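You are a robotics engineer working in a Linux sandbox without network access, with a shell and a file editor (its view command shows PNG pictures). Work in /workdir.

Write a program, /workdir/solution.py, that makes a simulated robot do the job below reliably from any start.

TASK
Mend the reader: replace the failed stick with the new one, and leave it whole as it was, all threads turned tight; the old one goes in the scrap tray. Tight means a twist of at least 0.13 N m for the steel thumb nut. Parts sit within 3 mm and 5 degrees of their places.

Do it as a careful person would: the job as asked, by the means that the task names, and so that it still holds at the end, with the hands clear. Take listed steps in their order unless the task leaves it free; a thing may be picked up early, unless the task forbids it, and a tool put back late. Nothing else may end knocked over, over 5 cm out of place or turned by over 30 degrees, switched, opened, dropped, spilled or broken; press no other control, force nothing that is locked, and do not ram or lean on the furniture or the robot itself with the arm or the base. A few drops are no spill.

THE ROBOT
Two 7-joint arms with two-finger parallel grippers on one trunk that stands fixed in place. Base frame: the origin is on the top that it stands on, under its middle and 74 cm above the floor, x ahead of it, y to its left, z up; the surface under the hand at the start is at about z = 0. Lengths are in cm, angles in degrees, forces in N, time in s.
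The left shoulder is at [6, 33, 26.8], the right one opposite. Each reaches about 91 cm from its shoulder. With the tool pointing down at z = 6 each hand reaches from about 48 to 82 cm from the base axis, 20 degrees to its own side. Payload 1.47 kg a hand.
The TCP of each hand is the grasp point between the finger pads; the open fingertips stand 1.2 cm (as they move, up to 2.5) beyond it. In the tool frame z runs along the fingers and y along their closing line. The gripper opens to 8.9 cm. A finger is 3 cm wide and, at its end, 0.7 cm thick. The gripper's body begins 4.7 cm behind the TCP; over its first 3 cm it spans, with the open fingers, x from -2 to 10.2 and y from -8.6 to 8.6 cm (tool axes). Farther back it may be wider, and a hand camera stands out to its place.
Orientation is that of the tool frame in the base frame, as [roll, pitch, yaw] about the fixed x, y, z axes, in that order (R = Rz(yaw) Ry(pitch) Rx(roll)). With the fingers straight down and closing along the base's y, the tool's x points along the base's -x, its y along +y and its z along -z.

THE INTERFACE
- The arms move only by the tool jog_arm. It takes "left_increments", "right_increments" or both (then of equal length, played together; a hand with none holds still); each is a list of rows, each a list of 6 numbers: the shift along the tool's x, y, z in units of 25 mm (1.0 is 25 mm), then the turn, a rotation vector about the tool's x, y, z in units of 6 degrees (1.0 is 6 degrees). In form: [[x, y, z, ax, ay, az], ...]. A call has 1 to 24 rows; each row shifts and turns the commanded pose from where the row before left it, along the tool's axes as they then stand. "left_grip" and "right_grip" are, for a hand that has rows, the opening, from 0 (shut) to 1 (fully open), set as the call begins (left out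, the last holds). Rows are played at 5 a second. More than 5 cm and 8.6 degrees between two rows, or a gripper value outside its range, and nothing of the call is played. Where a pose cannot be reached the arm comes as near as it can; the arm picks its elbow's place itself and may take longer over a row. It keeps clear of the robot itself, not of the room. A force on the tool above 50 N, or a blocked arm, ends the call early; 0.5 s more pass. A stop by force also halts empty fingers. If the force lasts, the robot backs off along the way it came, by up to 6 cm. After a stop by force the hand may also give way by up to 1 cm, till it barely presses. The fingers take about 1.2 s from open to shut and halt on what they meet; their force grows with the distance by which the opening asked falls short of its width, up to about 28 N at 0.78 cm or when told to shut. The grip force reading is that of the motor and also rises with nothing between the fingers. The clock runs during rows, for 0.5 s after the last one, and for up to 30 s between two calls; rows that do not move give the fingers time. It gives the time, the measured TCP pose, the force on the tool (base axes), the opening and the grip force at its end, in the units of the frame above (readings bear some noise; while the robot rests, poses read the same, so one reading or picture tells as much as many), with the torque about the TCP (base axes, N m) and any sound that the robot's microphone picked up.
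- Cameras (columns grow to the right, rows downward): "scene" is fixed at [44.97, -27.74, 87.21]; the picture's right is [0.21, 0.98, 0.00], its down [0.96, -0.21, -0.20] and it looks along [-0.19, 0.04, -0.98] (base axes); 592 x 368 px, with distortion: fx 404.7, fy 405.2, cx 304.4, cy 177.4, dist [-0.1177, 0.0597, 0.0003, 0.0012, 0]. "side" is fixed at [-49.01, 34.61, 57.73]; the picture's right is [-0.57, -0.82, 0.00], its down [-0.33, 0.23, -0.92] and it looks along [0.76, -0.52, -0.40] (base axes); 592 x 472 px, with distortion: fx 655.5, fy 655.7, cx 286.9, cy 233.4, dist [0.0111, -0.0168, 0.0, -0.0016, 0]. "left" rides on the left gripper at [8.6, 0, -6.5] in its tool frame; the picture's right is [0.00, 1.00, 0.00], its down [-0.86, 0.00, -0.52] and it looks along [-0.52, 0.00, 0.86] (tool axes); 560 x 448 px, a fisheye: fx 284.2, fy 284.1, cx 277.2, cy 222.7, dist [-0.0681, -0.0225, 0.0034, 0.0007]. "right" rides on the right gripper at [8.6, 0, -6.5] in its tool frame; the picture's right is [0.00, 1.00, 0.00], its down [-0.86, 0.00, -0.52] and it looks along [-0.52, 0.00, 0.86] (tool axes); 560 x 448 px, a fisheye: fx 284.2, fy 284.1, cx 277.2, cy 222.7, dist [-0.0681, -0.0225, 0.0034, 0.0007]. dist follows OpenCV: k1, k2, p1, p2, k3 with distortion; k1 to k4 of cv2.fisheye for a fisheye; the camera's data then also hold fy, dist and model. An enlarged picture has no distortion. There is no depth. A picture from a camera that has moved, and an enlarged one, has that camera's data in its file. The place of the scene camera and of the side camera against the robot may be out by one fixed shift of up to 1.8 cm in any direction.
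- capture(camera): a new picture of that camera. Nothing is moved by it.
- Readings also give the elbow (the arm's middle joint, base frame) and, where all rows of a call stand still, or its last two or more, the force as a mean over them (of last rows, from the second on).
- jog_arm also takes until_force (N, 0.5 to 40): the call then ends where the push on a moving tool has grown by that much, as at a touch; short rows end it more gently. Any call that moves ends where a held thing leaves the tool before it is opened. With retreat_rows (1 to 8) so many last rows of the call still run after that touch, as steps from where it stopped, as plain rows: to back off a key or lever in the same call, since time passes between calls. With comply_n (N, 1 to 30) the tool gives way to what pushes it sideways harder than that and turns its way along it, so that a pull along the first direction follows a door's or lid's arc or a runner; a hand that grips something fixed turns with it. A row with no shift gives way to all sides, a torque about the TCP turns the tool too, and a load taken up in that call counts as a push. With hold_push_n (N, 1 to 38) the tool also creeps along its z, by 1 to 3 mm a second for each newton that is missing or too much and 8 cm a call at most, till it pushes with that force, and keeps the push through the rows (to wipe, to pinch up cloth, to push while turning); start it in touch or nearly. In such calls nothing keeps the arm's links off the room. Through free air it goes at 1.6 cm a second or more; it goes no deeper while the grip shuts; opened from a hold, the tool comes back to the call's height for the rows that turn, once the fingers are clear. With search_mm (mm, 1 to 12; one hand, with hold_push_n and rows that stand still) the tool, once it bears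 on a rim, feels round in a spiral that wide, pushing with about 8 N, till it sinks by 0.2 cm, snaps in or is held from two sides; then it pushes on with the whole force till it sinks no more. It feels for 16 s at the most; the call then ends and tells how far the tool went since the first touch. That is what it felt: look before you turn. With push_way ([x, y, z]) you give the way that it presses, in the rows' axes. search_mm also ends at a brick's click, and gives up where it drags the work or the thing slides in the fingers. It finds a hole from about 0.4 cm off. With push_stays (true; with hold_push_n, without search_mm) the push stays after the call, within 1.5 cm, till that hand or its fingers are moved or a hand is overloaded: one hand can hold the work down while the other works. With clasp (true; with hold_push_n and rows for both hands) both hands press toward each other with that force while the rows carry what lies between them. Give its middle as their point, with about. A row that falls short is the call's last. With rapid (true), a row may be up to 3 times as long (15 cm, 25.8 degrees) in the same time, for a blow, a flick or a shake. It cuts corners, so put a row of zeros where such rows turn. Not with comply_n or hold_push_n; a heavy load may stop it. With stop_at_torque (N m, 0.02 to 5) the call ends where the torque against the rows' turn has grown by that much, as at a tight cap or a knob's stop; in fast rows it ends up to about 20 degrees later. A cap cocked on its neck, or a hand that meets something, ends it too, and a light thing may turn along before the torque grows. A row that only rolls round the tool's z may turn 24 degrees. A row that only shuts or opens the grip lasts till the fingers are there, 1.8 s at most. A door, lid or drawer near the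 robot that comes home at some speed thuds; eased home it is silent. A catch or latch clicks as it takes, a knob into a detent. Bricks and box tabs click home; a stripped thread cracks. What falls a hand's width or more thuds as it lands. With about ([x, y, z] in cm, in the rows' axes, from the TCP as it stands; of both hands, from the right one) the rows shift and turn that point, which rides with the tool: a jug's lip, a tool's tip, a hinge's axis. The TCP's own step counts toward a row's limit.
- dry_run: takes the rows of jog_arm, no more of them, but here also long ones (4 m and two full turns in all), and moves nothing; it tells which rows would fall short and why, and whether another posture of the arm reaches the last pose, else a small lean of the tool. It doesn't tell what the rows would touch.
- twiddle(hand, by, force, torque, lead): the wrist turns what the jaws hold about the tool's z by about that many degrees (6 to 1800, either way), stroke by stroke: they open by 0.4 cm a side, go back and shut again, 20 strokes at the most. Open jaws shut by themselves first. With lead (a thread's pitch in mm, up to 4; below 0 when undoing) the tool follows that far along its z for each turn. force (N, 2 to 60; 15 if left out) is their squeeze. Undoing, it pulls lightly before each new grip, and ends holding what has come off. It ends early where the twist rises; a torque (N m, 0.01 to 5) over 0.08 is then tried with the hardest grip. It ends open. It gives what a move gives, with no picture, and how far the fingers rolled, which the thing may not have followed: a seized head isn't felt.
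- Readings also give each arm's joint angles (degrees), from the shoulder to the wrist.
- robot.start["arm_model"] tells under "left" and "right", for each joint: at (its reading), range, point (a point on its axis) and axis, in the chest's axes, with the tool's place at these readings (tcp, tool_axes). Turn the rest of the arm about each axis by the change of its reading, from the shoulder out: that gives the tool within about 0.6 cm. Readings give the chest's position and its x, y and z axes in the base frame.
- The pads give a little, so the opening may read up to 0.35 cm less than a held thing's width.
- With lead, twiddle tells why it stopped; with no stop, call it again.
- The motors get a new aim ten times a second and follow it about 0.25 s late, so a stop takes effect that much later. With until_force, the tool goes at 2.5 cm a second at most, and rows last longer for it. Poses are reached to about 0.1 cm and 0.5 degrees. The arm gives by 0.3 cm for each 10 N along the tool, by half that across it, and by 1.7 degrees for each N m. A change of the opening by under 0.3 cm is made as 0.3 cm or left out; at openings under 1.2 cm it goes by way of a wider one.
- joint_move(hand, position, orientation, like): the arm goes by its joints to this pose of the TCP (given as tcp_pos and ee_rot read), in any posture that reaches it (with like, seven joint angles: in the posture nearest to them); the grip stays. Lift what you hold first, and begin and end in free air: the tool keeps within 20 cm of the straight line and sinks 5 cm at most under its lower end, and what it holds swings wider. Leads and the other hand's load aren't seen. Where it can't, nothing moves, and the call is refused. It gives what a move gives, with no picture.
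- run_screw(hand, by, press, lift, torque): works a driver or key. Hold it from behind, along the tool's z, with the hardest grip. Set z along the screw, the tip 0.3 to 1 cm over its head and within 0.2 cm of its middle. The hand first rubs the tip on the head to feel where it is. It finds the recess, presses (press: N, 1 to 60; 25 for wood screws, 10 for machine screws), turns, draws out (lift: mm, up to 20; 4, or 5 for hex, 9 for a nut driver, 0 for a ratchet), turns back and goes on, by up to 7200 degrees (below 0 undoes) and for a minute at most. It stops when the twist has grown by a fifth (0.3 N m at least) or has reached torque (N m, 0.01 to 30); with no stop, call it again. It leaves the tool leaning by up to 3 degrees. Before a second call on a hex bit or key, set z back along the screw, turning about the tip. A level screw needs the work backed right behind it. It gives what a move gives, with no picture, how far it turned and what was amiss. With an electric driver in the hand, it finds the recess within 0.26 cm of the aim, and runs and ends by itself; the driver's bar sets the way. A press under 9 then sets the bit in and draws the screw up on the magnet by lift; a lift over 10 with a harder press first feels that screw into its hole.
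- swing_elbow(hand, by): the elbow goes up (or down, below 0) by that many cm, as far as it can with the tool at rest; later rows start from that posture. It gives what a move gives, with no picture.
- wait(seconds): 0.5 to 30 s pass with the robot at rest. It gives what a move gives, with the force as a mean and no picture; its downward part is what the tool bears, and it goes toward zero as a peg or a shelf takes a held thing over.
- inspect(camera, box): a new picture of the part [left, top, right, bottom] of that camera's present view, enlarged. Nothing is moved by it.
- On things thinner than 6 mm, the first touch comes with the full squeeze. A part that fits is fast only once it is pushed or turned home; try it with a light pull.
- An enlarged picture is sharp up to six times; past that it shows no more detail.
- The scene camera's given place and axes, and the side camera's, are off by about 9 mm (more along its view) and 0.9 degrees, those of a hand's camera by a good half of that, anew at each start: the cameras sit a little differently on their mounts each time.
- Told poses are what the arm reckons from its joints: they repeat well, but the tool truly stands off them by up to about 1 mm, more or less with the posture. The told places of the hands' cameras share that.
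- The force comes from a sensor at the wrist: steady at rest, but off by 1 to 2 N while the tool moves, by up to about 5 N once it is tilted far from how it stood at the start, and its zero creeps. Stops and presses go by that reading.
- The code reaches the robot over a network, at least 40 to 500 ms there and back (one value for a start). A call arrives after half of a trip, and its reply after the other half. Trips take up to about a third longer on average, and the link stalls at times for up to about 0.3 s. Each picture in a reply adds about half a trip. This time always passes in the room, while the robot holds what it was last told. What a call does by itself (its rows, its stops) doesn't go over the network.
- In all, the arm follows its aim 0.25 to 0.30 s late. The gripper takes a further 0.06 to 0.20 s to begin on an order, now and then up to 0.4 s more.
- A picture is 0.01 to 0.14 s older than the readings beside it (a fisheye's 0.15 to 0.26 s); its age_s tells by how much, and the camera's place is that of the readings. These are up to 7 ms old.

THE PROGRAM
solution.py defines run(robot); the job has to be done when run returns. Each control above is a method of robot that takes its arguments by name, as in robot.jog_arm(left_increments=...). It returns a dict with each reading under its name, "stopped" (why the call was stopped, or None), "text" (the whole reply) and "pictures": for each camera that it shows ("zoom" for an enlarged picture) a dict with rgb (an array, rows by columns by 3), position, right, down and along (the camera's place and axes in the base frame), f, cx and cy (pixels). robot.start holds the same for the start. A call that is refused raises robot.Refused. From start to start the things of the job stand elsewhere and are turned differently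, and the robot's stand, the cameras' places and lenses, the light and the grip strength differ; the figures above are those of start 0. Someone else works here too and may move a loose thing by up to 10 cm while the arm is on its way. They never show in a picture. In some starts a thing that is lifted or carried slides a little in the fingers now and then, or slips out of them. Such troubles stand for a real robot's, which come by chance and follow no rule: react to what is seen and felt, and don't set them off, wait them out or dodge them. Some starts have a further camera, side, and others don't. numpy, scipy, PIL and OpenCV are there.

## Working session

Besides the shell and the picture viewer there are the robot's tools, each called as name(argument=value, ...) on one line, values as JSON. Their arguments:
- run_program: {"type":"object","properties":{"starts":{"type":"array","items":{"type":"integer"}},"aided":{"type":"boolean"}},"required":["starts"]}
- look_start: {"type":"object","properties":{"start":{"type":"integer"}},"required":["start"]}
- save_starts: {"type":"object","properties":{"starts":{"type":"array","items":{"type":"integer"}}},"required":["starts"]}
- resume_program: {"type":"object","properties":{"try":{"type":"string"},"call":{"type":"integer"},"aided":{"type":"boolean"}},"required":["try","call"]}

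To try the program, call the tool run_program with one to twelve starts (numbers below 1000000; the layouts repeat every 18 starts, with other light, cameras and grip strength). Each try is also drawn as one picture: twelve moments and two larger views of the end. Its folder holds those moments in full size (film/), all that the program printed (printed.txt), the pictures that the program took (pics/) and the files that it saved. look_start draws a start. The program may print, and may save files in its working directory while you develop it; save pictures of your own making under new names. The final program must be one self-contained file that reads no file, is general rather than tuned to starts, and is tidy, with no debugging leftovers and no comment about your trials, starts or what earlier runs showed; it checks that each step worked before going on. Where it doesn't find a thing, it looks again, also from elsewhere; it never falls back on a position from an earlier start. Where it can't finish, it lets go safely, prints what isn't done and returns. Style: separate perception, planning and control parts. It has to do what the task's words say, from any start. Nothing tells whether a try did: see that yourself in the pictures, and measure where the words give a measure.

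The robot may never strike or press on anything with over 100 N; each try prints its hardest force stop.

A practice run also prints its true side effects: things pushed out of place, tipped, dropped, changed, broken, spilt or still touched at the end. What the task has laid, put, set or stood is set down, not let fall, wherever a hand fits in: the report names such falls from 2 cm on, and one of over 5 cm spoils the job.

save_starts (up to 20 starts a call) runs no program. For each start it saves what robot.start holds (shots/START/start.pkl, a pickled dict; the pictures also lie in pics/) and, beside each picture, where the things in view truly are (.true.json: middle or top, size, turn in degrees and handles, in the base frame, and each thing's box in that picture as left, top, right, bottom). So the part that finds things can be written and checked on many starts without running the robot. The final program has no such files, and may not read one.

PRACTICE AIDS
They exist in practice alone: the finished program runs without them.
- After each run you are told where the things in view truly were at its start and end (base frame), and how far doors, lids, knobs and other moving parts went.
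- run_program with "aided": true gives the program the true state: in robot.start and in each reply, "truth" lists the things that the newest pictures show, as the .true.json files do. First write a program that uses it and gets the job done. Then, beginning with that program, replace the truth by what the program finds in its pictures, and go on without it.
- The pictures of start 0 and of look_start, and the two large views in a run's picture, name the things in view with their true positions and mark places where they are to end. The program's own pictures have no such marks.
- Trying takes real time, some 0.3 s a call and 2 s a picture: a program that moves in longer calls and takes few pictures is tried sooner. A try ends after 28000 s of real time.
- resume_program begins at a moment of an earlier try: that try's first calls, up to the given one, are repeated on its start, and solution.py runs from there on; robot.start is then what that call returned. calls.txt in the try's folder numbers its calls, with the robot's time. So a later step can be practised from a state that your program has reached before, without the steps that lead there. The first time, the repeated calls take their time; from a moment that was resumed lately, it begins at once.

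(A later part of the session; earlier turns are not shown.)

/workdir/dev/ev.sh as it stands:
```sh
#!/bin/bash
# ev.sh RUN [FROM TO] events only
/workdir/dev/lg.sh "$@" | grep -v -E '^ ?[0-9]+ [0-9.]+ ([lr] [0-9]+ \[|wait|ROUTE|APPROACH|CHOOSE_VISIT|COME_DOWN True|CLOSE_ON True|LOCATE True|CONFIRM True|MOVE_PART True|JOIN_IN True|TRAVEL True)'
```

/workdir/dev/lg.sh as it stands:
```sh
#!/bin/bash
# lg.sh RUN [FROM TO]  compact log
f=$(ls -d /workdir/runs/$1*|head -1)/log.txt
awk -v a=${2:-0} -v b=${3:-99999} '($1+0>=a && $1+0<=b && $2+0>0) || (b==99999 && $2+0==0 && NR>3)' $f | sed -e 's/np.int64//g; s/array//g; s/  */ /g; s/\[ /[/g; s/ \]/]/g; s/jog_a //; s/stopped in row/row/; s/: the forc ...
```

run_program(starts=[141,133,144,146,149,150,152,155,158,159,160,161], aided=true)

```text
start 141: the program ran to its end; ended at 1958 s after 963 calls; force stops 0; side effects: none; picture: runs/050_start141/film.png
truly, at the start (base frame, cm): reader base middle [25.6, -34.8, 2.0], turned -134.0 degrees; heat sink middle [25.6, -34.8, 3.1], turned -134.0 degrees; fan hood middle [25.6, -34.8, 3.8], turned -134.0 degrees; new stick middle [33.8, -61.1, 0.4], turned 8.0 degrees; steel thumb nut middle [31.1, -29.0, 3.5], turned -134.0 degrees; steel thumb nut middle [20.1, -40.6, 3.5], turned -134.0 degrees; scrap tray top [17.9, -53.9, 0.4], turned 96.0 degrees; side panel middle [47.1, -8.3, 5.8], turned -90.0 degrees; side panel middle [43.5, -8.3, 5.8], turned -90.0 degrees; side panel holder middle [45.0, -8.3, 0.8], turned -90.0 degrees; red thumb nut middle [33.5, -0.3, 0.6], turned -90.0 degrees; scrap tray middle [17.9, -53.9, 1.1], turned 96.0 degrees; red thumb nut middle [33.5, -5.8, 0.6], turned -90.0 degrees; controller card middle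 [25.5, 0.9, 4.3], turned -90.0 degrees; red thumb nut middle [33.5, -11.3, 0.6], turned -90.0 degrees; dust filter middle [25.5, -5.9, 4.0], turned -90.0 degrees
truly, at the end (base frame, cm): reader base middle [25.9, -35.0, 2.0], turned -133.0 degrees; heat sink middle [25.8, -35.0, 3.1], turned -134.0 degrees; fan hood middle [26.0, -35.0, 3.8], turned -133.0 degrees; new stick middle [25.6, -35.2, 1.8], turned -43.0 degrees; steel thumb nut middle [31.3, -29.1, 3.5], turned 130.0 degrees; steel thumb nut middle [20.4, -40.8, 3.5], turned -172.0 degrees; failed stick middle [18.1, -54.5, 0.8], turned -174.0 degrees; scrap tray top [17.9, -53.9, 0.4], turned 96.0 degrees
== 0 [0 0s] find the reader, the new stick and the tray
== 1 [59 135s] take the first nut off
== 2 [196 400s] take the second nut off
== 3 [322 628s] take the hood off
== 4 [339 666s] take the heat sink off
== 5 [362 721s] look into the reader
== 6 [378 768s] pull the plug
== 7 [414 849s] put the plug aside
== 8 [423 865s] draw the old stick from its socket
== 9 [477 981s] put the old stick in the tray
== 10 [505 1045s] lay the new stick in
== 11 [524 1084s] push the new stick home
== 12 [568 1163s] push the plug in
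== 13 [600 1225s] put the heat sink on
== 14 [618 1263s] put the hood on
== 15 [642 1315s] put the first nut on
== 16 [723 1462s] tighten the first nut
== 17 [829 1675s] put the second nut on
== 18 [854 1727s] tighten the second nut
== 19 [958 1944s] check the work
[963 1958s] The reader is mended.
END calls 963 sim 1958 real 2144 cpu 72

start 133: the program ran to its end; ended at 1436 s after 687 calls; force stops 1, the hardest at 144 N; side effects: none; picture: runs/050_start133/film.png
truly, at the start (base frame, cm): reader base middle [36.9, -3.7, 2.0], turned -64.0 degrees; heat sink middle [36.9, -3.7, 3.1], turned -64.0 degrees; fan hood middle [36.9, -3.7, 3.8], turned -64.0 degrees; new stick middle [34.5, -24.7, 0.4], turned 27.0 degrees; steel thumb nut middle [33.4, 3.5, 3.5], turned -64.0 degrees; steel thumb nut middle [40.5, -10.8, 3.5], turned -64.0 degrees; failed stick middle [37.1, -3.9, 1.8], turned 26.0 degrees; scrap tray top [15.9, -14.6, 0.4], turned 4.0 degrees; side panel middle [43.5, 26.7, 5.8], turned -90.0 degrees; side panel middle [47.1, 26.7, 5.8], turned -90.0 degrees; red thumb nut middle [33.5, 18.2, 0.6], turned -90.0 degrees; side panel holder middle [45.0, 26.7, 0.8], turned -90.0 degrees; red thumb nut middle [33.5, 23.7, 0.6], turned -90.0 degrees; backup cell middle [24.5, 19.2, 2.5], turned -90.0 degrees; red thumb nut middle [33.5, 29.2, 0.6], turned -90.0 degrees; case fan middle [25.5, 25.7, 2.9], turned -90.0 degrees
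truly, at the end (base frame, cm): reader base middle [37.0, -3.7, 2.0], turned -64.0 degrees; heat sink middle [65.1, 22.6, 0.9], turned -49.0 degrees; fan hood middle [32.1, 12.3, 1.2], turned 27.0 degrees; new stick middle [37.2, -4.0, 1.8], turned 26.0 degrees; retaining plug middle [35.2, 0.1, 1.8], turned 87.0 degrees; steel thumb nut middle [42.6, -18.9, 0.6], turned 31.0 degrees; steel thumb nut middle [30.3, -14.6, 0.6], turned 174.0 degrees; failed stick middle [16.3, -14.5, 0.8], turned 94.0 degrees; scrap tray top [15.9, -14.6, 0.4], turned 4.0 degrees
ere; trying another way.
[677 1404s] Trouble: the left hand doesn't reach there; trying another way.
[677 1404s] Trouble: the left hand doesn't reach there; trying another way.
[677 1404s] Trouble: the left hand doesn't reach there; trying another way.
[677 1404s] Trouble: the heat sink does not go into its place; beginning the step again.
== 13 [679 1408s] put the heat sink on
[679 1408s] Trouble: the left hand doesn't reach there; trying another way.
[679 1408s] Trouble: the left hand doesn't reach there; trying another way.
[679 1408s] Trouble: the left hand doesn't reach there; trying another way.
[679 1408s] Trouble: the left hand doesn't reach there; trying another way.
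[679 1408s] Trouble: the left hand doesn't reach there; trying another way.
[679 1408s] Trouble: the left hand doesn't reach there; trying another way.
[679 1408s] Trouble: the left hand doesn't reach there; trying another way.
[679 1408s] Trouble: the left hand doesn't reach there; trying another way.
[679 1408s] Trouble: the left hand doesn't reach there; trying another way.
[679 1408s] Trouble: the left hand doesn't reach there; trying another way.
[679 1408s] Trouble: the left hand doesn't reach there; trying another way.
[679 1408s] Trouble: the left hand doesn't reach there; trying another way.
[679 1408s] Could not put the heat sink on: the heat sink does not go into its place.
[680 1411s] Trouble: the left hand doesn't reach there; trying another way.
[680 1411s] Trouble: the left hand doesn't reach there; trying another way.
[680 1411s] Trouble: the left hand doesn't reach there; trying another way.
[680 1411s] Trouble: the left hand doesn't reach there; trying another way.
[680 1411s] Trouble: the left hand doesn't reach there; trying another way.
[680 1411s] Trouble: the left hand doesn't reach there; trying another way.
[680 1411s] Trouble: the left hand doesn't reach there; trying another way.
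[680 1411s] Trouble: the left hand doesn't reach there; trying another way.
[680 1411s] Trouble: the left hand doesn't reach there; trying another way.
[680 1411s] Trouble: the left hand doesn't reach there; trying another way.
[680 1411s] Trouble: the left hand doesn't reach there; trying another way.
[680 1411s] Trouble: the left hand doesn't reach there; trying another way.
[687 1435s] Not done: put the heat sink on; put the hood on; put the first nut on; tighten the first nut; put the second nut on; tighten the second nut; check the work.
END calls 687 sim 1435 real 1600 cpu 99

start 144: the program ran to its end; ended at 729 s after 406 calls; force stops 0; side effects: none; picture: runs/050_start144/film.png
truly, at the start (base frame, cm): reader base middle [30.0, -15.5, 2.0], turned -44.0 degrees; heat sink middle [30.0, -15.5, 3.1], turned -44.0 degrees; fan hood middle [30.0, -15.5, 3.8], turned -44.0 degrees; new stick middle [17.3, -32.2, 0.4], turned 3.0 degrees; steel thumb nut middle [24.2, -10.0, 3.5], turned -44.0 degrees; steel thumb nut middle [35.8, -21.0, 3.5], turned -44.0 degrees; failed stick middle [30.2, -15.8, 1.8], turned 46.0 degrees; scrap tray top [31.2, -35.6, 0.4], turned 91.0 degrees; scrap tray middle [31.2, -35.6, 1.1], turned 91.0 degrees; reader leaflet middle [58.5, -18.2, 13.3], turned -76.0 degrees; red thumb nut middle [33.5, 8.2, 0.6], turned -90.0 degrees; side panel middle [43.5, 16.7, 5.8], turned -90.0 degrees; side panel middle [47.1, 16.7, 5.8], turned -90.0 degrees; backup cell middle [24.5, 9.2, 2.5], turned -90.0 degrees; red thumb nut middle [33.5, 13.7, 0.6], turned -90.0 degrees; case fan middle [25.5, 15.7, 2.9], turned -90.0 degrees
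truly, at the end (base frame, cm): reader base middle [30.0, -15.5, 2.0], turned -43.0 degrees; heat sink middle [35.4, -4.1, 0.9], turned -58.0 degrees; fan hood middle [20.4, -20.6, 1.2], turned -59.0 degrees; new stick middle [17.3, -32.2, 0.4], turned 3.0 degrees; retaining plug middle [27.0, -12.6, 1.9], turned -41.0 degrees; steel thumb nut middle [44.5, -35.6, 0.6], turned -9.0 degrees; steel thumb nut middle [44.5, -29.5, 0.6], turned 58.0 degrees; failed stick middle [30.2, -15.7, 1.8], turned 47.0 degrees; scrap tray top [31.2, -35.6, 0.4], turned 91.0 degrees
 701s] Trouble: the left hand doesn't reach there; trying another way.
[396 701s] Trouble: the left hand doesn't reach there; trying another way.
[396 701s] Trouble: the plug does not go into its place; beginning the step again.
== 7 [398 706s] put the plug aside
[398 706s] Trouble: the left hand doesn't reach there; trying another way.
[398 706s] Trouble: the left hand doesn't reach there; trying another way.
[398 706s] Trouble: the left hand doesn't reach there; trying another way.
[398 706s] Trouble: the left hand doesn't reach there; trying another way.
[398 706s] Trouble: the left hand doesn't reach there; trying another way.
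[398 706s] Trouble: the left hand doesn't reach there; trying another way.
[398 706s] Trouble: the left hand doesn't reach there; trying another way.
[398 706s] Trouble: the left hand doesn't reach there; trying another way.
[398 706s] Trouble: the left hand doesn't reach there; trying another way.
[398 706s] Trouble: the left hand doesn't reach there; trying another way.
[398 706s] Trouble: the left hand doesn't reach there; trying another way.
[398 706s] Trouble: the left hand doesn't reach there; trying another way.
[398 706s] Could not put the plug aside: the plug does not go into its place.
[399 708s] Trouble: the left hand doesn't reach there; trying another way.
[399 708s] Trouble: the left hand doesn't reach there; trying another way.
[399 708s] Trouble: the left hand doesn't reach there; trying another way.
[399 708s] Trouble: the left hand doesn't reach there; trying another way.
[399 708s] Trouble: the left hand doesn't reach there; trying another way.
[399 708s] Trouble: the left hand doesn't reach there; trying another way.
[399 708s] Trouble: the left hand doesn't reach there; trying another way.
[399 708s] Trouble: the left hand doesn't reach there; trying another way.
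[399 708s] Trouble: the left hand doesn't reach there; trying another way.
[399 708s] Trouble: the left hand doesn't reach there; trying another way.
[399 708s] Trouble: the left hand doesn't reach there; trying another way.
[399 708s] Trouble: the left hand doesn't reach there; trying another way.
[406 729s] Not done: put the plug aside; draw the old stick from its socket; put the old stick in the tray; lay the new stick in; push the new stick home; push the plug in; put the heat sink on; put the hood on; put the first nut on; tighten the first nut; put the second nut on; tighten the second nut; check the work.
END calls 406 sim 729 real 928 cpu 44

start 146: the program ran to its end; ended at 721 s after 413 calls; force stops 0; side effects: none; picture: runs/050_start146/film.png
truly, at the start (base frame, cm): reader base middle [29.4, -1.4, 2.0], turned -131.0 degrees; heat sink middle [29.4, -1.4, 3.1], turned -131.0 degrees; fan hood middle [29.4, -1.4, 3.8], turned -131.0 degrees; new stick middle [13.7, -14.3, 0.4], turned 26.0 degrees; steel thumb nut middle [34.6, 4.6, 3.5], turned -131.0 degrees; steel thumb nut middle [24.2, -7.5, 3.5], turned -131.0 degrees; scrap tray top [30.0, -23.3, 0.4], turned -90.0 degrees; side panel middle [38.5, 26.7, 5.8], turned -90.0 degrees; side panel middle [42.1, 26.7, 5.8], turned -90.0 degrees; scrap tray middle [30.0, -23.3, 1.1], turned -90.0 degrees; reader leaflet middle [59.4, -4.2, 13.3], turned -83.0 degrees; red thumb nut middle [28.5, 18.2, 0.6], turned -90.0 degrees; side panel holder middle [40.0, 26.7, 0.8], turned -90.0 degrees; red thumb nut middle [28.5, 23.7, 0.6], turned -90.0 degrees; backup cell middle [19.5, 19.2, 2.5], turned -90.0 degrees; case fan middle [20.5, 25.7, 2.9], turned -90.0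 degrees
truly, at the end (base frame, cm): reader base middle [29.4, -1.4, 2.0], turned -131.0 degrees; heat sink middle [20.0, 7.1, 0.9], turned -131.0 degrees; fan hood middle [42.4, -13.9, 1.2], turned -86.0 degrees; new stick middle [13.7, -14.3, 0.4], turned 26.0 degrees; retaining plug middle [34.6, -10.6, 1.3], turned 118.0 degrees; steel thumb nut middle [43.8, 1.0, 0.6], turned -94.0 degrees; steel thumb nut middle [34.6, -10.6, 0.6], turned -96.0 degrees; failed stick middle [29.2, -1.7, 1.8], turned -41.0 degrees; scrap tray top [30.0, -23.3, 0.4], turned -90.0 degrees
== 0 [0 0s] find the reader, the new stick and the tray
== 1 [62 124s] take the first nut off
== 2 [188 337s] take the second nut off
== 3 [312 539s] take the hood off
== 4 [327 568s] take the heat sink off
== 5 [343 596s] look into the reader
== 6 [346 600s] pull the plug
== 7 [381 671s] put the plug aside
== 8 [395 694s] draw the old stick from its socket
[399 697s] Trouble: the old stick is not in the bay; beginning the step again.
== 8 [401 703s] draw the old stick from its socket
[405 706s] Trouble: the old stick is not in the bay; beginning the step again.
== 8 [406 708s] draw the old stick from its socket
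[409 708s] Could not draw the old stick from its socket: the old stick is not in the bay.
[413 721s] Not done: draw the old stick from its socket; put the old stick in the tray; lay the new stick in; push the new stick home; push the plug in; put the heat sink on; put the hood on; put the first nut on; tighten the first nut; put the second nut on; tighten the second nut; check the work.
END calls 413 sim 721 real 933 cpu 44

start 149: the program ran to its end; ended at 1678 s after 852 calls; force stops 0; side effects: none; picture: runs/050_start149/film.png
truly, at the start (base frame, cm): reader base middle [21.0, -3.7, 2.0], turned -110.0 degrees; heat sink middle [21.0, -3.7, 3.1], turned -110.0 degrees; fan hood middle [21.0, -3.7, 3.8], turned -110.0 degrees; new stick middle [21.9, -29.5, 0.4], turned -24.0 degrees; steel thumb nut middle [23.7, 3.8, 3.5], turned -110.0 degrees; steel thumb nut middle [18.3, -11.2, 3.5], turned -110.0 degrees; scrap tray top [35.0, -22.6, 0.4], turned -149.0 degrees; reader leaflet middle [58.6, -18.4, 13.3], turned -90.0 degrees; scrap tray middle [35.0, -22.6, 1.1], turned -149.0 degrees; side panel middle [43.5, 21.7, 5.8], turned -90.0 degrees; side panel middle [47.1, 21.7, 5.8], turned -90.0 degrees; red thumb nut middle [33.5, 13.2, 0.6], turned -90.0 degrees; backup cell middle [24.5, 14.2, 2.5], turned -90.0 degrees; red thumb nut middle [33.5, 18.7, 0.6], turned -90.0 degrees; case fan middle [25.5, 20.7, 2.9], turned -90.0 degrees; side panel holder middle [45.0, 21.7, 0.8], turned -90.0 degrees
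truly, at the end (base frame, cm): reader base middle [20.9, -3.5, 2.0], turned -109.0 degrees; heat sink middle [20.8, -3.5, 3.1], turned -109.0 degrees; fan hood middle [20.8, -3.4, 3.8], turned -109.0 degrees; new stick middle [20.8, -3.8, 1.8], turned -19.0 degrees; steel thumb nut middle [23.5, 4.1, 3.5], turned -18.0 degrees; steel thumb nut middle [18.3, -11.0, 3.5], turned -28.0 degrees; failed stick middle [34.8, -22.7, 0.8], turned 121.0 degrees; scrap tray top [35.0, -22.6, 0.4], turned -149.0 degrees
== 0 [0 0s] find the reader, the new stick and the tray
== 1 [61 135s] take the first nut off
== 2 [189 380s] take the second nut off
== 3 [313 605s] take the hood off
== 4 [329 636s] take the heat sink off
== 5 [345 667s] look into the reader
== 6 [348 671s] pull the plug
== 7 [392 770s] put the plug aside
== 8 [402 790s] draw the old stick from its socket
== 9 [442 868s] put the old stick in the tray
== 10 [462 912s] lay the new stick in
== 11 [484 966s] push the new stick home
== 12 [524 1041s] push the plug in
== 13 [556 1101s] put the heat sink on
== 14 [573 1131s] put the hood on
== 15 [591 1167s] put the first nut on
== 16 [615 1210s] tighten the first nut
== 17 [719 1408s] put the second nut on
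== 18 [742 1460s] tighten the second nut
== 19 [845 1660s] check the work
[852 1678s] The reader is mended.
END calls 852 sim 1678 real 1952 cpu 69

start 150: the program ran to its end; ended at 2034 s after 951 calls; force stops 0; side effects: none; picture: runs/050_start150/film.png
truly, at the start (base frame, cm): reader base middle [18.1, 5.8, 2.0], turned -55.0 degrees; heat sink middle [18.1, 5.8, 3.1], turned -55.0 degrees; fan hood middle [18.1, 5.8, 3.8], turned -55.0 degrees; new stick middle [12.8, -19.3, 0.4], turned 9.0 degrees; steel thumb nut middle [13.5, 12.3, 3.5], turned -55.0 degrees; steel thumb nut middle [22.7, -0.8, 3.5], turned -55.0 degrees; failed stick middle [18.3, 5.5, 1.8], turned 35.0 degrees; scrap tray top [30.6, -15.4, 0.4], turned -32.0 degrees; reader leaflet middle [55.8, -6.3, 13.3], turned -91.0 degrees; side panel middle [42.1, 26.7, 5.8], turned -90.0 degrees; side panel middle [38.5, 26.7, 5.8], turned -90.0 degrees; scrap tray middle [30.6, -15.4, 1.1], turned -32.0 degrees; side panel holder middle [40.0, 26.7, 0.8], turned -90.0 degrees; red thumb nut middle [28.5, 18.2, 0.6], turned -90.0 degrees; red thumb nut middle [28.5, 23.7, 0.6], turned -90.0 degrees; red thumb nut middle [28.5, 29.2, 0.6], turned -90.0 degrees
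truly, at the end (base frame, cm): reader base middle [18.0, 6.1, 2.0], turned -54.0 degrees; heat sink middle [18.0, 6.2, 3.1], turned -55.0 degrees; fan hood middle [18.1, 6.1, 3.8], turned -55.0 degrees; new stick middle [18.2, 5.9, 1.8], turned 36.0 degrees; retaining plug middle [15.6, 9.5, 1.8], turned 62.0 degrees; steel thumb nut middle [13.4, 12.6, 3.5], turned -132.0 degrees; steel thumb nut middle [22.7, -0.4, 3.5], turned 22.0 degrees; failed stick middle [30.8, -15.5, 0.8], turned -122.0 degrees; scrap tray top [30.6, -15.4, 0.4], turned -32.0 degrees
== 0 [0 0s] find the reader, the new stick and the tray
== 1 [54 126s] take the first nut off
== 2 [180 383s] take the second nut off
[292 612s] Trouble: the second nut is caught; beginning the step again.
== 2 [294 618s] take the second nut off
== 3 [403 837s] take the hood off
== 4 [419 874s] take the heat sink off
== 5 [435 915s] look into the reader
== 6 [438 919s] pull the plug
== 7 [473 1008s] put the plug aside
== 8 [485 1039s] draw the old stick from its socket
== 9 [532 1141s] put the old stick in the tray
== 10 [555 1184s] lay the new stick in
== 11 [574 1222s] push the new stick home
== 12 [619 1326s] push the plug in
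== 13 [650 1395s] put the heat sink on
== 14 [667 1429s] put the hood on
== 15 [693 1490s] put the first nut on
== 16 [711 1523s] tighten the first nut
== 17 [814 1739s] put the second nut on
== 18 [843 1804s] tighten the second nut
== 19 [946 2017s] check the work
[951 2034s] The reader is mended.
END calls 951 sim 2034 real 2285 cpu 69

start 152: the program ran to its end; ended at 1901 s after 844 calls; force stops 0; side effects: none; picture: runs/050_start152/film.png
truly, at the start (base frame, cm): reader base middle [19.3, 2.0, 2.0], turned -108.0 degrees; heat sink middle [19.3, 2.0, 3.1], turned -108.0 degrees; fan hood middle [19.3, 2.0, 3.8], turned -108.0 degrees; new stick middle [21.9, -29.2, 0.4], turned 15.0 degrees; steel thumb nut middle [21.7, 9.6, 3.5], turned -108.0 degrees; steel thumb nut middle [16.9, -5.6, 3.5], turned -108.0 degrees; scrap tray top [35.8, -21.1, 0.4], turned -76.0 degrees; side panel middle [43.5, 21.7, 5.8], turned -90.0 degrees; side panel middle [47.1, 21.7, 5.8], turned -90.0 degrees; red thumb nut middle [33.5, 13.2, 0.6], turned -90.0 degrees; backup cell middle [24.5, 14.2, 2.5], turned -90.0 degrees; red thumb nut middle [33.5, 18.7, 0.6], turned -90.0 degrees; case fan middle [25.5, 20.7, 2.9], turned -90.0 degrees; dust filter middle [25.5, 24.1, 4.0], turned -90.0 degrees; side panel holder middle [45.0, 21.7, 0.8], turned -90.0 degrees; red thumb nut middle [33.5, 24.2, 0.6], turned -90.0 degrees
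truly, at the end (base frame, cm): reader base middle [19.2, 2.1, 2.0], turned -107.0 degrees; heat sink middle [19.2, 2.0, 3.1], turned -108.0 degrees; fan hood middle [19.3, 2.0, 3.8], turned -107.0 degrees; new stick middle [19.1, 1.7, 1.8], turned -17.0 degrees; steel thumb nut middle [21.6, 9.7, 3.5], turned -83.0 degrees; steel thumb nut middle [16.8, -5.6, 3.5], turned 152.0 degrees; failed stick middle [36.0, -20.9, 0.8], turned -166.0 degrees; scrap tray top [35.8, -21.1, 0.4], turned -76.0 degrees
== 0 [0 0s] find the reader, the new stick and the tray
== 1 [54 130s] take the first nut off
== 2 [180 401s] take the second nut off
== 3 [306 663s] take the hood off
== 4 [322 702s] take the heat sink off
== 5 [338 740s] look into the reader
== 6 [341 744s] pull the plug
== 7 [381 857s] put the plug aside
== 8 [394 884s] draw the old stick from its socket
== 9 [441 992s] put the old stick in the tray
== 10 [460 1035s] lay the new stick in
== 11 [478 1074s] push the new stick home
== 12 [524 1180s] push the plug in
== 13 [554 1250s] put the heat sink on
== 14 [572 1286s] put the hood on
== 15 [592 1340s] put the first nut on
== 16 [615 1392s] tighten the first nut
== 17 [719 1620s] put the second nut on
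== 18 [738 1659s] tighten the second nut
== 19 [839 1883s] check the work
[844 1900s] The reader is mended.
END calls 844 sim 1900 real 2145 cpu 70

start 155: the program ran to its end; ended at 1650 s after 861 calls; force stops 0; side effects: none; picture: runs/050_start155/film.png
truly, at the start (base frame, cm): reader base middle [24.2, -6.5, 2.0], turned -87.0 degrees; heat sink middle [24.2, -6.5, 3.1], turned -87.0 degrees; fan hood middle [24.2, -6.5, 3.8], turned -87.0 degrees; new stick middle [11.3, -13.2, 0.4], turned -18.0 degrees; steel thumb nut middle [23.8, 1.5, 3.5], turned -87.0 degrees; steel thumb nut middle [24.6, -14.4, 3.5], turned -87.0 degrees; scrap tray top [35.7, -22.7, 0.4], turned 111.0 degrees; reader leaflet middle [61.4, -14.4, 13.3], turned -78.0 degrees; scrap tray middle [35.7, -22.7, 1.1], turned 111.0 degrees; side panel middle [47.1, 21.7, 5.8], turned -90.0 degrees; side panel middle [43.5, 21.7, 5.8], turned -90.0 degrees; red thumb nut middle [33.5, 13.2, 0.6], turned -90.0 degrees; side panel holder middle [45.0, 21.7, 0.8], turned -90.0 degrees; red thumb nut middle [33.5, 18.7, 0.6], turned -90.0 degrees; backup cell middle [24.5, 14.2, 2.5], turned -90.0 degrees; case fan middle [25.5, 20.7, 2.9], turned -90.0 degrees
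truly, at the end (base frame, cm): reader base middle [24.2, -6.2, 2.0], turned -88.0 degrees; heat sink middle [24.1, -6.2, 3.1], turned -87.0 degrees; fan hood middle [24.2, -6.1, 3.8], turned -88.0 degrees; new stick middle [24.2, -6.6, 1.8], turned 2.0 degrees; steel thumb nut middle [23.9, 1.8, 3.5], turned -27.0 degrees; steel thumb nut middle [24.5, -14.2, 3.5], turned -144.0 degrees; failed stick middle [35.9, -22.8, 0.8], turned -159.0 degrees; scrap tray top [35.7, -22.7, 0.4], turned 111.0 degrees
== 0 [0 0s] find the reader, the new stick and the tray
== 1 [52 107s] take the first nut off
== 2 [178 342s] take the second nut off
== 3 [302 558s] take the hood off
== 4 [318 590s] take the heat sink off
== 5 [334 621s] look into the reader
== 6 [337 625s] pull the plug
== 7 [377 717s] put the plug aside
== 8 [387 736s] draw the old stick from its socket
== 9 [434 829s] put the old stick in the tray
== 10 [453 865s] lay the new stick in
== 11 [476 912s] push the new stick home
== 12 [524 1008s] push the plug in
== 13 [561 1070s] put the heat sink on
== 14 [578 1101s] put the hood on
== 15 [600 1156s] put the first nut on
== 16 [628 1221s] tighten the first nut
== 17 [732 1410s] put the second nut on
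== 18 [752 1443s] tighten the second nut
== 19 [856 1635s] check the work
[861 1650s] The reader is mended.
END calls 861 sim 1650 real 1897 cpu 68

start 158: the program ran to its end; ended at 1589 s after 823 calls; force stops 0; side effects: none; picture: runs/050_start158/film.png
truly, at the start (base frame, cm): reader base middle [30.4, 2.1, 2.0], turned -106.0 degrees; heat sink middle [30.4, 2.1, 3.1], turned -106.0 degrees; fan hood middle [30.4, 2.1, 3.8], turned -106.0 degrees; new stick middle [20.7, -17.0, 0.4], turned 33.0 degrees; steel thumb nut middle [32.7, 9.8, 3.5], turned -106.0 degrees; steel thumb nut middle [28.2, -5.5, 3.5], turned -106.0 degrees; scrap tray top [30.0, -23.3, 0.4], turned -90.0 degrees; side panel middle [42.1, 26.7, 5.8], turned -90.0 degrees; side panel middle [38.5, 26.7, 5.8], turned -90.0 degrees; side panel holder middle [40.0, 26.7, 0.8], turned -90.0 degrees; red thumb nut middle [28.5, 18.2, 0.6], turned -90.0 degrees; reader leaflet middle [59.1, -7.6, 13.3], turned -85.0 degrees; scrap tray middle [30.0, -23.3, 1.1], turned -90.0 degrees; red thumb nut middle [28.5, 23.7, 0.6], turned -90.0 degrees; red thumb nut middle [28.5, 29.2, 0.6], turned -90.0 degrees; backup cell middle [19.5, 19.2, 2.5], turned -90.0 degrees
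truly, at the end (base frame, cm): reader base middle [30.4, 2.0, 2.0], turned -107.0 degrees; heat sink middle [30.4, 2.0, 3.1], turned -107.0 degrees; fan hood middle [30.5, 2.0, 3.8], turned -107.0 degrees; new stick middle [30.3, 1.7, 1.8], turned -17.0 degrees; steel thumb nut middle [32.8, 9.7, 3.5], turned -48.0 degrees; steel thumb nut middle [28.1, -5.6, 3.5], turned 73.0 degrees; failed stick middle [30.3, -23.6, 0.8], turned 0.0 degrees; scrap tray top [30.0, -23.3, 0.4], turned -90.0 degrees
== 0 [0 0s] find the reader, the new stick and the tray
== 1 [52 110s] take the first nut off
== 2 [178 344s] take the second nut off
== 3 [303 567s] take the hood off
== 4 [319 600s] take the heat sink off
== 5 [335 631s] look into the reader
== 6 [338 635s] pull the plug
== 7 [374 716s] put the plug aside
== 8 [384 734s] draw the old stick from its socket
== 9 [427 817s] put the old stick in the tray
== 10 [445 849s] lay the new stick in
== 11 [467 903s] push the new stick home
== 12 [511 995s] push the plug in
== 13 [538 1048s] put the heat sink on
== 14 [555 1081s] put the hood on
== 15 [572 1112s] put the first nut on
== 16 [590 1143s] tighten the first nut
== 17 [694 1340s] put the second nut on
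== 18 [717 1382s] tighten the second nut
== 19 [818 1574s] check the work
[823 1589s] The reader is mended.
END calls 823 sim 1589 real 1902 cpu 67

start 159: the program ran to its end; ended at 1971 s after 1006 calls; force stops 0; side effects: none; picture: runs/050_start159/film.png
truly, at the start (base frame, cm): reader base middle [25.6, -34.8, 2.0], turned -134.0 degrees; heat sink middle [25.6, -34.8, 3.1], turned -134.0 degrees; fan hood middle [25.6, -34.8, 3.8], turned -134.0 degrees; new stick middle [33.8, -61.1, 0.4], turned 8.0 degrees; steel thumb nut middle [31.1, -29.0, 3.5], turned -134.0 degrees; steel thumb nut middle [20.1, -40.6, 3.5], turned -134.0 degrees; scrap tray top [17.9, -53.9, 0.4], turned 96.0 degrees; side panel middle [47.1, -8.3, 5.8], turned -90.0 degrees; side panel middle [43.5, -8.3, 5.8], turned -90.0 degrees; side panel holder middle [45.0, -8.3, 0.8], turned -90.0 degrees; red thumb nut middle [33.5, -5.8, 0.6], turned -90.0 degrees; red thumb nut middle [33.5, -0.3, 0.6], turned -90.0 degrees; red thumb nut middle [33.5, -11.3, 0.6], turned -90.0 degrees; controller card middle [25.5, 0.9, 4.3], turned -90.0 degrees; dust filter middle [25.5, -5.9, 4.0], turned -90.0 degrees; cache module middle [25.5, -2.5, 2.4], turned -90.0 degrees
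truly, at the end (base frame, cm): reader base middle [25.6, -35.1, 2.0], turned -133.0 degrees; heat sink middle [25.7, -35.2, 3.1], turned -133.0 degrees; fan hood middle [25.5, -35.1, 3.8], turned -133.0 degrees; new stick middle [25.4, -35.4, 1.8], turned -43.0 degrees; steel thumb nut middle [31.1, -29.3, 3.5], turned -14.0 degrees; steel thumb nut middle [20.2, -41.0, 3.5], turned -130.0 degrees; failed stick middle [18.1, -54.6, 0.8], turned -175.0 degrees; scrap tray top [17.9, -53.9, 0.4], turned 96.0 degrees
== 0 [0 0s] find the reader, the new stick and the tray
== 1 [51 104s] take the first nut off
== 2 [185 344s] take the second nut off
== 3 [316 583s] take the hood off
== 4 [337 632s] take the heat sink off
== 5 [360 686s] look into the reader
== 6 [369 713s] pull the plug
== 7 [411 802s] put the plug aside
== 8 [420 816s] draw the old stick from its socket
== 9 [479 930s] put the old stick in the tray
== 10 [507 988s] lay the new stick in
[523 1020s] Trouble: no hand reaches there; trying another way.
[523 1020s] Trouble: no hand reaches there; trying another way.
== 11 [573 1147s] push the new stick home
[587 1175s] Trouble: the left arm falls short; beginning the step again.
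== 11 [590 1181s] push the new stick home
== 12 [666 1334s] push the plug in
== 13 [694 1383s] put the heat sink on
== 14 [711 1414s] put the hood on
== 15 [738 1469s] put the first nut on
== 16 [766 1516s] tighten the first nut
== 17 [870 1705s] put the second nut on
== 18 [894 1756s] tighten the second nut
== 19 [996 1937s] check the work
[1006 1970s] The reader is mended.
END calls 1006 sim 1970 real 2114 cpu 99

start 160: the program ran to its end; ended at 1690 s after 845 calls; force stops 0; side effects: none; picture: runs/050_start160/film.png
truly, at the start (base frame, cm): reader base middle [32.4, -2.9, 2.0], turned -121.0 degrees; heat sink middle [32.4, -2.9, 3.1], turned -121.0 degrees; fan hood middle [32.4, -2.9, 3.8], turned -121.0 degrees; new stick middle [16.4, -21.3, 0.4], turned 38.0 degrees; steel thumb nut middle [36.6, 3.9, 3.5], turned -121.0 degrees; steel thumb nut middle [28.3, -9.7, 3.5], turned -121.0 degrees; scrap tray top [30.0, -23.3, 0.4], turned -90.0 degrees; reader leaflet middle [57.1, -14.8, 13.3], turned -84.0 degrees; scrap tray middle [30.0, -23.3, 1.1], turned -90.0 degrees; side panel middle [42.1, 26.7, 5.8], turned -90.0 degrees; side panel middle [38.5, 26.7, 5.8], turned -90.0 degrees; red thumb nut middle [28.5, 18.2, 0.6], turned -90.0 degrees; side panel holder middle [40.0, 26.7, 0.8], turned -90.0 degrees; red thumb nut middle [28.5, 23.7, 0.6], turned -90.0 degrees; backup cell middle [19.5, 19.2, 2.5], turned -90.0 degrees; red thumb nut middle [28.5, 29.2, 0.6], turned -90.0 degrees
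truly, at the end (base frame, cm): reader base middle [32.5, -3.0, 2.0], turned -121.0 degrees; heat sink middle [32.5, -3.0, 3.1], turned -122.0 degrees; fan hood middle [32.5, -3.1, 3.8], turned -121.0 degrees; new stick middle [32.3, -3.3, 1.8], turned -31.0 degrees; steel thumb nut middle [36.6, 3.8, 3.5], turned 89.0 degrees; steel thumb nut middle [28.3, -9.8, 3.5], turned -64.0 degrees; failed stick middle [30.1, -23.4, 0.8], turned 180.0 degrees; scrap tray top [30.0, -23.3, 0.4], turned -90.0 degrees
== 0 [0 0s] find the reader, the new stick and the tray
== 1 [62 137s] take the first nut off
== 2 [188 376s] take the second nut off
== 3 [312 605s] take the hood off
== 4 [330 647s] take the heat sink off
== 5 [346 685s] look into the reader
== 6 [350 694s] pull the plug
== 7 [385 775s] put the plug aside
== 8 [394 790s] draw the old stick from its socket
== 9 [441 886s] put the old stick in the tray
== 10 [460 924s] lay the new stick in
== 11 [478 958s] push the new stick home
== 12 [524 1055s] push the plug in
== 13 [554 1110s] put the heat sink on
== 14 [571 1142s] put the hood on
== 15 [593 1186s] put the first nut on
== 16 [611 1217s] tighten the first nut
== 17 [714 1425s] put the second nut on
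== 18 [738 1474s] tighten the second nut
== 19 [840 1675s] check the work
[845 1690s] The reader is mended.
END calls 845 sim 1690 real 1994 cpu 69

start 161: the program ran to its end; ended at 1564 s after 838 calls; force stops 0; side effects: none; picture: runs/050_start161/film.png
truly, at the start (base frame, cm): reader base middle [36.8, -5.4, 2.0], turned -69.0 degrees; heat sink middle [36.8, -5.4, 3.1], turned -69.0 degrees; fan hood middle [36.8, -5.4, 3.8], turned -69.0 degrees; new stick middle [22.9, -25.4, 0.4], turned 39.0 degrees; steel thumb nut middle [34.0, 2.1, 3.5], turned -69.0 degrees; steel thumb nut middle [39.6, -12.9, 3.5], turned -69.0 degrees; failed stick middle [36.9, -5.7, 1.8], turned 21.0 degrees; scrap tray top [19.3, -7.9, 0.4], turned 111.0 degrees; reader leaflet middle [60.9, -17.9, 13.3], turned -81.0 degrees; side panel middle [43.5, 21.7, 5.8], turned -90.0 degrees; side panel middle [47.1, 21.7, 5.8], turned -90.0 degrees; red thumb nut middle [33.5, 13.2, 0.6], turned -90.0 degrees; backup cell middle [24.5, 14.2, 2.5], turned -90.0 degrees; red thumb nut middle [33.5, 18.7, 0.6], turned -90.0 degrees; case fan middle [25.5, 20.7, 2.9], turned -90.0 degrees; side panel holder middle [45.0, 21.7, 0.8], turned -90.0 degrees
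truly, at the end (base frame, cm): reader base middle [36.8, -5.3, 2.0], turned -69.0 degrees; heat sink middle [36.8, -5.3, 3.1], turned -69.0 degrees; fan hood middle [36.8, -5.3, 3.8], turned -69.0 degrees; new stick middle [36.9, -5.6, 1.8], turned 21.0 degrees; retaining plug middle [35.3, -1.4, 1.8], turned -130.0 degrees; steel thumb nut middle [34.0, 2.2, 3.5], turned 165.0 degrees; steel thumb nut middle [39.7, -12.8, 3.5], turned -7.0 degrees; failed stick middle [19.4, -8.1, 0.8], turned -159.0 degrees; scrap tray top [19.3, -7.9, 0.4], turned 111.0 degrees
== 0 [0 0s] find the reader, the new stick and the tray
== 1 [51 103s] take the first nut off
== 2 [178 336s] take the second nut off
== 3 [310 566s] take the hood off
== 4 [325 597s] take the heat sink off
== 5 [341 628s] look into the reader
== 6 [344 632s] pull the plug
== 7 [379 709s] put the plug aside
== 8 [391 737s] draw the old stick from its socket
== 9 [440 831s] put the old stick in the tray
== 10 [459 866s] lay the new stick in
== 11 [480 898s] push the new stick home
== 12 [529 993s] push the plug in
== 13 [557 1044s] put the heat sink on
== 14 [575 1077s] put the hood on
== 15 [592 1109s] put the first nut on
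== 16 [610 1142s] tighten the first nut
== 17 [712 1325s] put the second nut on
== 18 [731 1355s] tighten the second nut
== 19 [833 1549s] check the work
[838 1564s] The reader is mended.
END calls 838 sim 1564 real 1883 cpu 67
```

```bash
cd /workdir; grep -n "STOP" runs/050_start133/log.txt | grep -v "touch\|torque" | cut -c1-330; a=$(grep "===== 13" runs/050_start133/log.txt | head -1| awk '{print $1}'); dev/ev.sh 050_start133 $a 677 | grep -v "FALLEN .* 1 0\." | awk '!seen[$1 $3 $4 $5 $6]++' | cut -c1-230 | head -70
```

```text
250: 182  365.1   jog_a r 14 [ 0.    0.01  1.29  0.06 -0.03 -0.  ] force=3.5 -> [30.36, -14.64, 2.8] [179.8, 1.0, 116.3] F [-0.2, -0.5, 0.1] T [0.04, -0.02, 0.01] w 2.21   STOP stopped in row 8 (right hand): the force on the tool changed by as much as was asked; the commanded pose now l
395: 306  593.1   jog_a r 14 [ 0.01 -0.    1.29  0.02  0.01  0.01] force=3.5 -> [42.52, -19.12, 2.88] [179.9, 0.6, 116.7] F [0.3, 0.1, -0.1] T [0.01, 0.02, 0.0] w 2.21   STOP stopped in row 7 (right hand): the force on the tool changed by as much as was asked; the commanded pose now l
425: 322  626.7   jog_a r 14 [-0.01 -0.01  1.3   0.02 -0.03  0.04] force=3.5 -> [32.09, 12.33, 3.42] [-180.0, 0.1, -153.3] F [0.2, 0.3, 0.1] T [0.01, -0.04, 0.0] w 4.81   STOP stopped in row 9 (right hand): the force on the tool changed by as much as was asked; the commanded pose now l
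455: 338  661.0   jog_a r 14 [-0.01 -0.01  1.28 -0.03 -0.12  0.09] force=3.5 -> [20.03, 1.81, 2.56] [-179.9, -0.4, 131.8] F [0.2, -0.2, -1.2] T [0.0, 0.02, -0.01] w 4.39   STOP stopped in row 8 (right hand): the force on the tool changed by as much as was asked; the commanded pose now l
499: 356  706.5   jog_a r 9 [ 0.49 -0.02  0.97  0.    0.02 -0.05] force=4 -> [37.66, -5.14, 5.07] [-180.0, 27.1, -63.7] F [-0.4, -0.4, 0.4] T [0.02, 0.0, -0.04] w 0.0   STOP stopped in row 7 (right hand): the force on the tool changed by as much as was asked; the commanded pose now l
597: 416  834.3   jog_a l 9 [-0.01 -0.57  0.95  0.01  0.02  0.05] force=4 -> [30.79, 2.79, 3.53] [150.0, 0.1, 116.3] F [-1.6, 0.3, 4.1] T [0.13, 0.04, 0.02] w 0.0   STOP stopped in row 8 (left hand): the force on the tool changed by as much as was asked; the commanded pose now li
631: 441  876.5   joint l 1 [0. 0. 0. 0. 0. 0.] -> [18.1, 34.16, 19.51] [82.2, 21.1, -56.3] F [0.2, -0.9, 0.5] T [0.02, -0.06, -0.11] w 0.05 q [-29  21   1 135  10 120 -64]  STOP stopped (left hand): the force on the tool passed its limit at 144 N (the readings are from after the stop); t
682: 469  940.5   jog_a l 15 [-0.01  0.01  1.31  0.03  0.03  0.06] force=3.5 -> [16.49, -14.51, 3.07] [179.9, -0.3, 4.2] F [0.1, -0.6, 0.5] T [0.1, 0.01, -0.01] w 2.21   STOP stopped in row 9 (left hand): the force on the tool changed by as much as was asked; the commanded pose now li
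759: 506 1025.2   jog_a r 9 [ 0.53 -0.01  0.95 -0.    0.03  0.1 ] force=4 -> [42.76, -10.28, 4.06] [-179.6, 30.2, -63.2] F [0.1, -1.7, 3.3] T [0.01, 0.15, 0.01] w 0.0   STOP stopped in row 8 (right hand): the force on the tool changed by as much as was asked; the commanded pose now l
849: 560 1122.7   jog_a l 9 [0.   0.   1.1  0.01 0.05 0.01] force=4 -> [35.17, 0.05, 5.39] [179.9, 0.1, -63.7] F [-0.1, -0.3, 0.6] T [0.09, 0.01, -0.01] w 0.0   STOP stopped in row 8 (left hand): the force on the tool changed by as much as was asked; the commanded pose now li
874: 573 1149.0   jog_a l 24 [ 14.73 -17.77  -3.     0.13   0.03  15.12] -> [34.24, -1.26, 7.58] [179.8, 0.3, -58.3] F [-0.1, -0.3, -0.2] T [0.07, -0.01, -0.01] w 3.45 q [ 24  11  26 133  -7  38  -2]  STOP stopped in row 15 (left hand): the held thing left the tool; the commanded pose is now the measured one
936: 601 1225.0   jog_a r 7 [-0.1   0.    2.15  0.06  0.04  0.04] force=5 -> [16.95, 12.07, 3.59] [179.9, -2.9, 86.4] F [0.8, 0.0, -0.9] T [-0.02, 0.16, -0.01] w 4.37   STOP stopped in row 7 (right hand): the force on the tool changed by as much as was asked; the commanded pose now l
947: 607 1236.8   jog_a r 15 [-0.07 -0.01  1.32  0.03  0.04 -0.02] force=3.5 -> [26.11, -4.37, 3.51] [179.9, -2.5, 116.3] F [0.3, -0.1, 0.8] T [-0.14, 0.05, -0.05] w 4.37   STOP stopped in row 4 (right hand): the force on the tool changed by as much as was asked; the commanded pose now l
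954: 610 1243.7   jog_a r 23 [-24.61  10.73  -1.1   -0.62   0.14  15.03] -> [40.98, -17.85, 7.79] [179.9, -2.9, 104.9] F [1.1, -0.1, -0.1] T [0.02, 0.2, -0.01] w 3.4 q [ 24  -1  -2 147   5  34 -87]  STOP stopped in row 16 (right hand): the held thing left the tool; the commanded pose is now the measured one
1019: 640 1322.8   jog_a l 17 [-0.04 -0.08  1.59  0.09  0.64  0.16] force=3.5 -> [24.44, -23.95, 3.46] [179.9, -3.8, 56.6] F [0.2, -0.2, 0.2] T [-0.02, 0.11, -0.01] w 4.37   STOP stopped in row 6 (left hand): the force on the tool changed by as much as was asked; the commanded pose now li
1032: 648 1340.5   jog_a l 8 [-0.28 -0.02  2.43 -0.09  0.05  0.01] force=5 -> [43.91, -23.4, 4.81] [-179.8, -6.8, -78.6] F [0.1, -0.2, -1.5] T [0.08, 0.0, -0.02] w 4.37   STOP stopped in row 5 (left hand): the force on the tool changed by as much as was asked; the commanded pose now li
1045: 656 1357.0   jog_a l 16 [-0.22  0.1   1.47 -0.09  0.43 -0.15] force=3.5 -> [44.11, 5.04, 3.38] [-179.9, -7.0, -78.9] F [-0.8, -0.2, 1.6] T [0.18, 0.0, 0.01] w 4.37   STOP stopped in row 6 (left hand): the force on the tool changed by as much as was asked; the commanded pose now li
1058: 664 1373.3   jog_a l 15 [-0.22  0.02  1.3   0.    0.05 -0.05] force=3.5 -> [33.72, -23.43, 3.64] [179.9, -9.1, -108.7] F [0.3, -0.1, -0.8] T [0.15, -0.05, -0.03] w 4.37   STOP stopped in row 4 (left hand): the force on the tool changed by as much as was asked; the commanded pose now li
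1072: 673 1397.4   jog_a l 17 [-0.1  -0.07  1.51 -0.16  0.74  0.24] force=3.5 -> [65.36, 22.46, 3.56] [179.9, -10.2, 131.3] F [-0.2, -0.7, 1.3] T [0.16, 0.21, 0.03] w 4.37   STOP stopped in row 6 (left hand): the force on the tool changed by as much as was asked; the commanded pose now li
1184: 681 1417.7   jog_a l 24 [-1.76 -0.01  9.16 -0.   -0.    0.  ] force=4 -> [65.29, 22.38, 3.55] [180.0, -10.6, 131.3] F [0.8, -0.6, 0.1] T [0.11, 0.03, -0.03] w 4.37 q [ 21  46 -12  82   2  61 142]  STOP stopped in row 24 (left hand): the force on the tool changed by as much as was asked; the commanded pose now l
 565 1130.4 PRESS_PLUG True
 565 1130.4 ===== 13 put the heat sink on
 568 1136.0 RATE heat sink left 0.99 [20 1.78 0] yaw 131.6 moved [0 0.01 0 0 0 -0.18] ERR [0 -0.02 -0.05] yaw -0.4 tilt 0
 575 1152.1 FAIL in travel the heat sink slipped out of the fingers
 575 1152.1 FAIL in move_part the heat sink slipped out of the fingers
 575 1152.1 PRINT Trouble: the heat sink slipped out of the fingers; looking for it.
 578 1156.4 SEARCH_FALLEN heat sink [34.24 -1.28] 4 [([28.0, -3.2, 0.9], 0)]
 584 1170.0 FALLEN heat sink 2 0.92 [27.98 -3.12 -0.01] yaw 120.0 lean 0.3 ERR [-0.02 0.08 -0.06] yaw -0.0 tilt 0
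 584 1170.0 FIND_FALLEN heat sink cpu 10.3
 586 1184.5 joint l 1 [0 0 0 0 0 0] -> [-35.63, 56.95, 34.04] [-179.9, 0.0, 150.0] F [-0.1, -0.3, -0.2] T [0.08, -0.02, -0.02] w 6.05 q [-141 0 -9 98 0 82 0] 
 590 1196.0 joint r 1 [0 0 0 0 0 0] -> [27.9, -3.11, 33.97] [179.7, -0.2, -60.0] F [0.9, 0.1, -0.1] T [0.01, 0.17, -0.02] w 6.0 q [52 -21 1 119 0 82 113] 
 592 1199.7 FALLEN heat sink 3 0.93 [27.97 -3.14 -0.03] yaw 119.9 lean 0.4 ERR [-0.03 0.06 -0.08] yaw -0.1 tilt 0
 599 1220.9 REFIT heat sink on right True rating 0.87 moved [-0.02 0 -0.32 -0.01 -2.59 -0.01] ERR [-0.02 0.03 0.21] yaw 0.2 tilt 0
 602 1226.3 SET_DOWN False
 603 1227.7 MOVE_PART False cpu 5.5
 605 1232.3 REFIT heat sink on right True rating 0.92 moved [0 0.01 -0.03 0 -0.09 0.01] ERR [0.03 0.04 0.21] yaw 0.3 tilt 2
 608 1238.1 SET_DOWN False
 609 1239.5 MOVE_PART False
 612 1246.5 FAIL in travel the heat sink slipped out of the fingers
 612 1246.5 FAIL in move_part the heat sink slipped out of the fingers
 612 1246.5 PRINT Trouble: the heat sink slipped out of the fingers; looking for it.
 615 1251.5 SEARCH_FALLEN heat sink [40.95 -17.67] 4 [([37.6, -16.4, 1.5], 18)]
 621 1266.8 joint r 1 [0 0 0 0 0 0] -> [37.79, -16.23, 33.97] [-179.8, -0.1, -155.1] F [1.1, -0.1, -0.2] T [0.0, 0.19, -0.02] w 6.0 q [83 -33 -40 120 -21 87 -156] 
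 623 1270.5 FALLEN heat sink 2 0.95 [37.8 -16.26 0.67] yaw 116.6 lean 17.6 ERR [-0.03 0.03 -0.02] yaw 0.6 tilt 18
 623 1270.5 FIND_FALLEN heat sink cpu 11.0
 625 1285.2 joint r 1 [0 0 0 0 0 0] -> [-35.63, -56.92, 33.99] [-180.0, 0.2, -150.1] F [0.8, 0.0, -0.4] T [0.0, 0.16, -0.02] w 6.0 q [-119 1 -32 98 0 82 0] 
 629 1296.8 joint l 1 [0 0 0 0 0 0] -> [31.4, -7.74, 33.97] [-179.9, 0.1, -63.6] F [0.2, -0.2, -0.5] T [0.06, 0.01, -0.02] w 6.05 q [46 0 12 98 0 82 -5] 
 631 1300.5 FALLEN heat sink 3 0.95 [37.78 -16.26 0.69] yaw 116.5 lean 17.4 ERR [-0.04 0.03 0] yaw 0.5 tilt 18
 637 1316.7 REFIT heat sink on left True rating 0.90 moved [0.01 0.03 -0.1 0 -3.98 -0.09] ERR [0.09 0.05 0.63] yaw 0.0 tilt 0
 641 1324.2 SET_DOWN False
 642 1325.5 MOVE_PART False cpu 5.2
 645 1335.7 REFIT heat sink on left True rating 0.86 moved [0.05 0.01 -0.08 0 -2.94 -0.01] ERR [-0.03 -0.04 0.5] yaw 0.4 tilt 0
 649 1341.8 SET_DOWN False
 650 1343.2 MOVE_PART False
 653 1351.0 REFIT heat sink on left True rating 0.87 moved [0 0 -0.03 -0.01 -0.35 0] ERR [-0.03 -0.01 0.48] yaw 0.3 tilt 3
 657 1358.4 SET_DOWN False
 658 1359.8 MOVE_PART False
 661 1367.5 REFIT heat sink on left True rating 0.91 moved [0.05 0 -0.14 0 -1.92 -0.01] ERR [-0.01 -0.06 0.21] yaw 0.1 tilt 1
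 665 1374.7 SET_DOWN False
 666 1376.0 MOVE_PART False
 670 1391.4 REFIT heat sink on left True rating 0.90 moved [0.01 -0.01 -0.04 0 -1.18 0.01] ERR [-0.01 0.08 0.42] yaw 0.1 tilt 2
 674 1398.8 SET_DOWN False
 675 1400.2 MOVE_PART False
 675 1400.2 FAIL in move_part the left hand doesn't reach there
 675 1400.2 PRINT Trouble: the left hand doesn't reach there; trying another way.
 675 1400.2 PRINT Trouble: the heat sink does not go into its place; beginning the step again.
 677 1403.9 ===== 13 put the heat sink on
 677 1403.9 FAIL in move_part the left hand doesn't reach there
 677 1403.9 PRINT Trouble: the left hand doesn't reach there; trying another way.
 677 1403.9 PRINT Trouble: the heat sink does not go into its place; beginning the step again.
```

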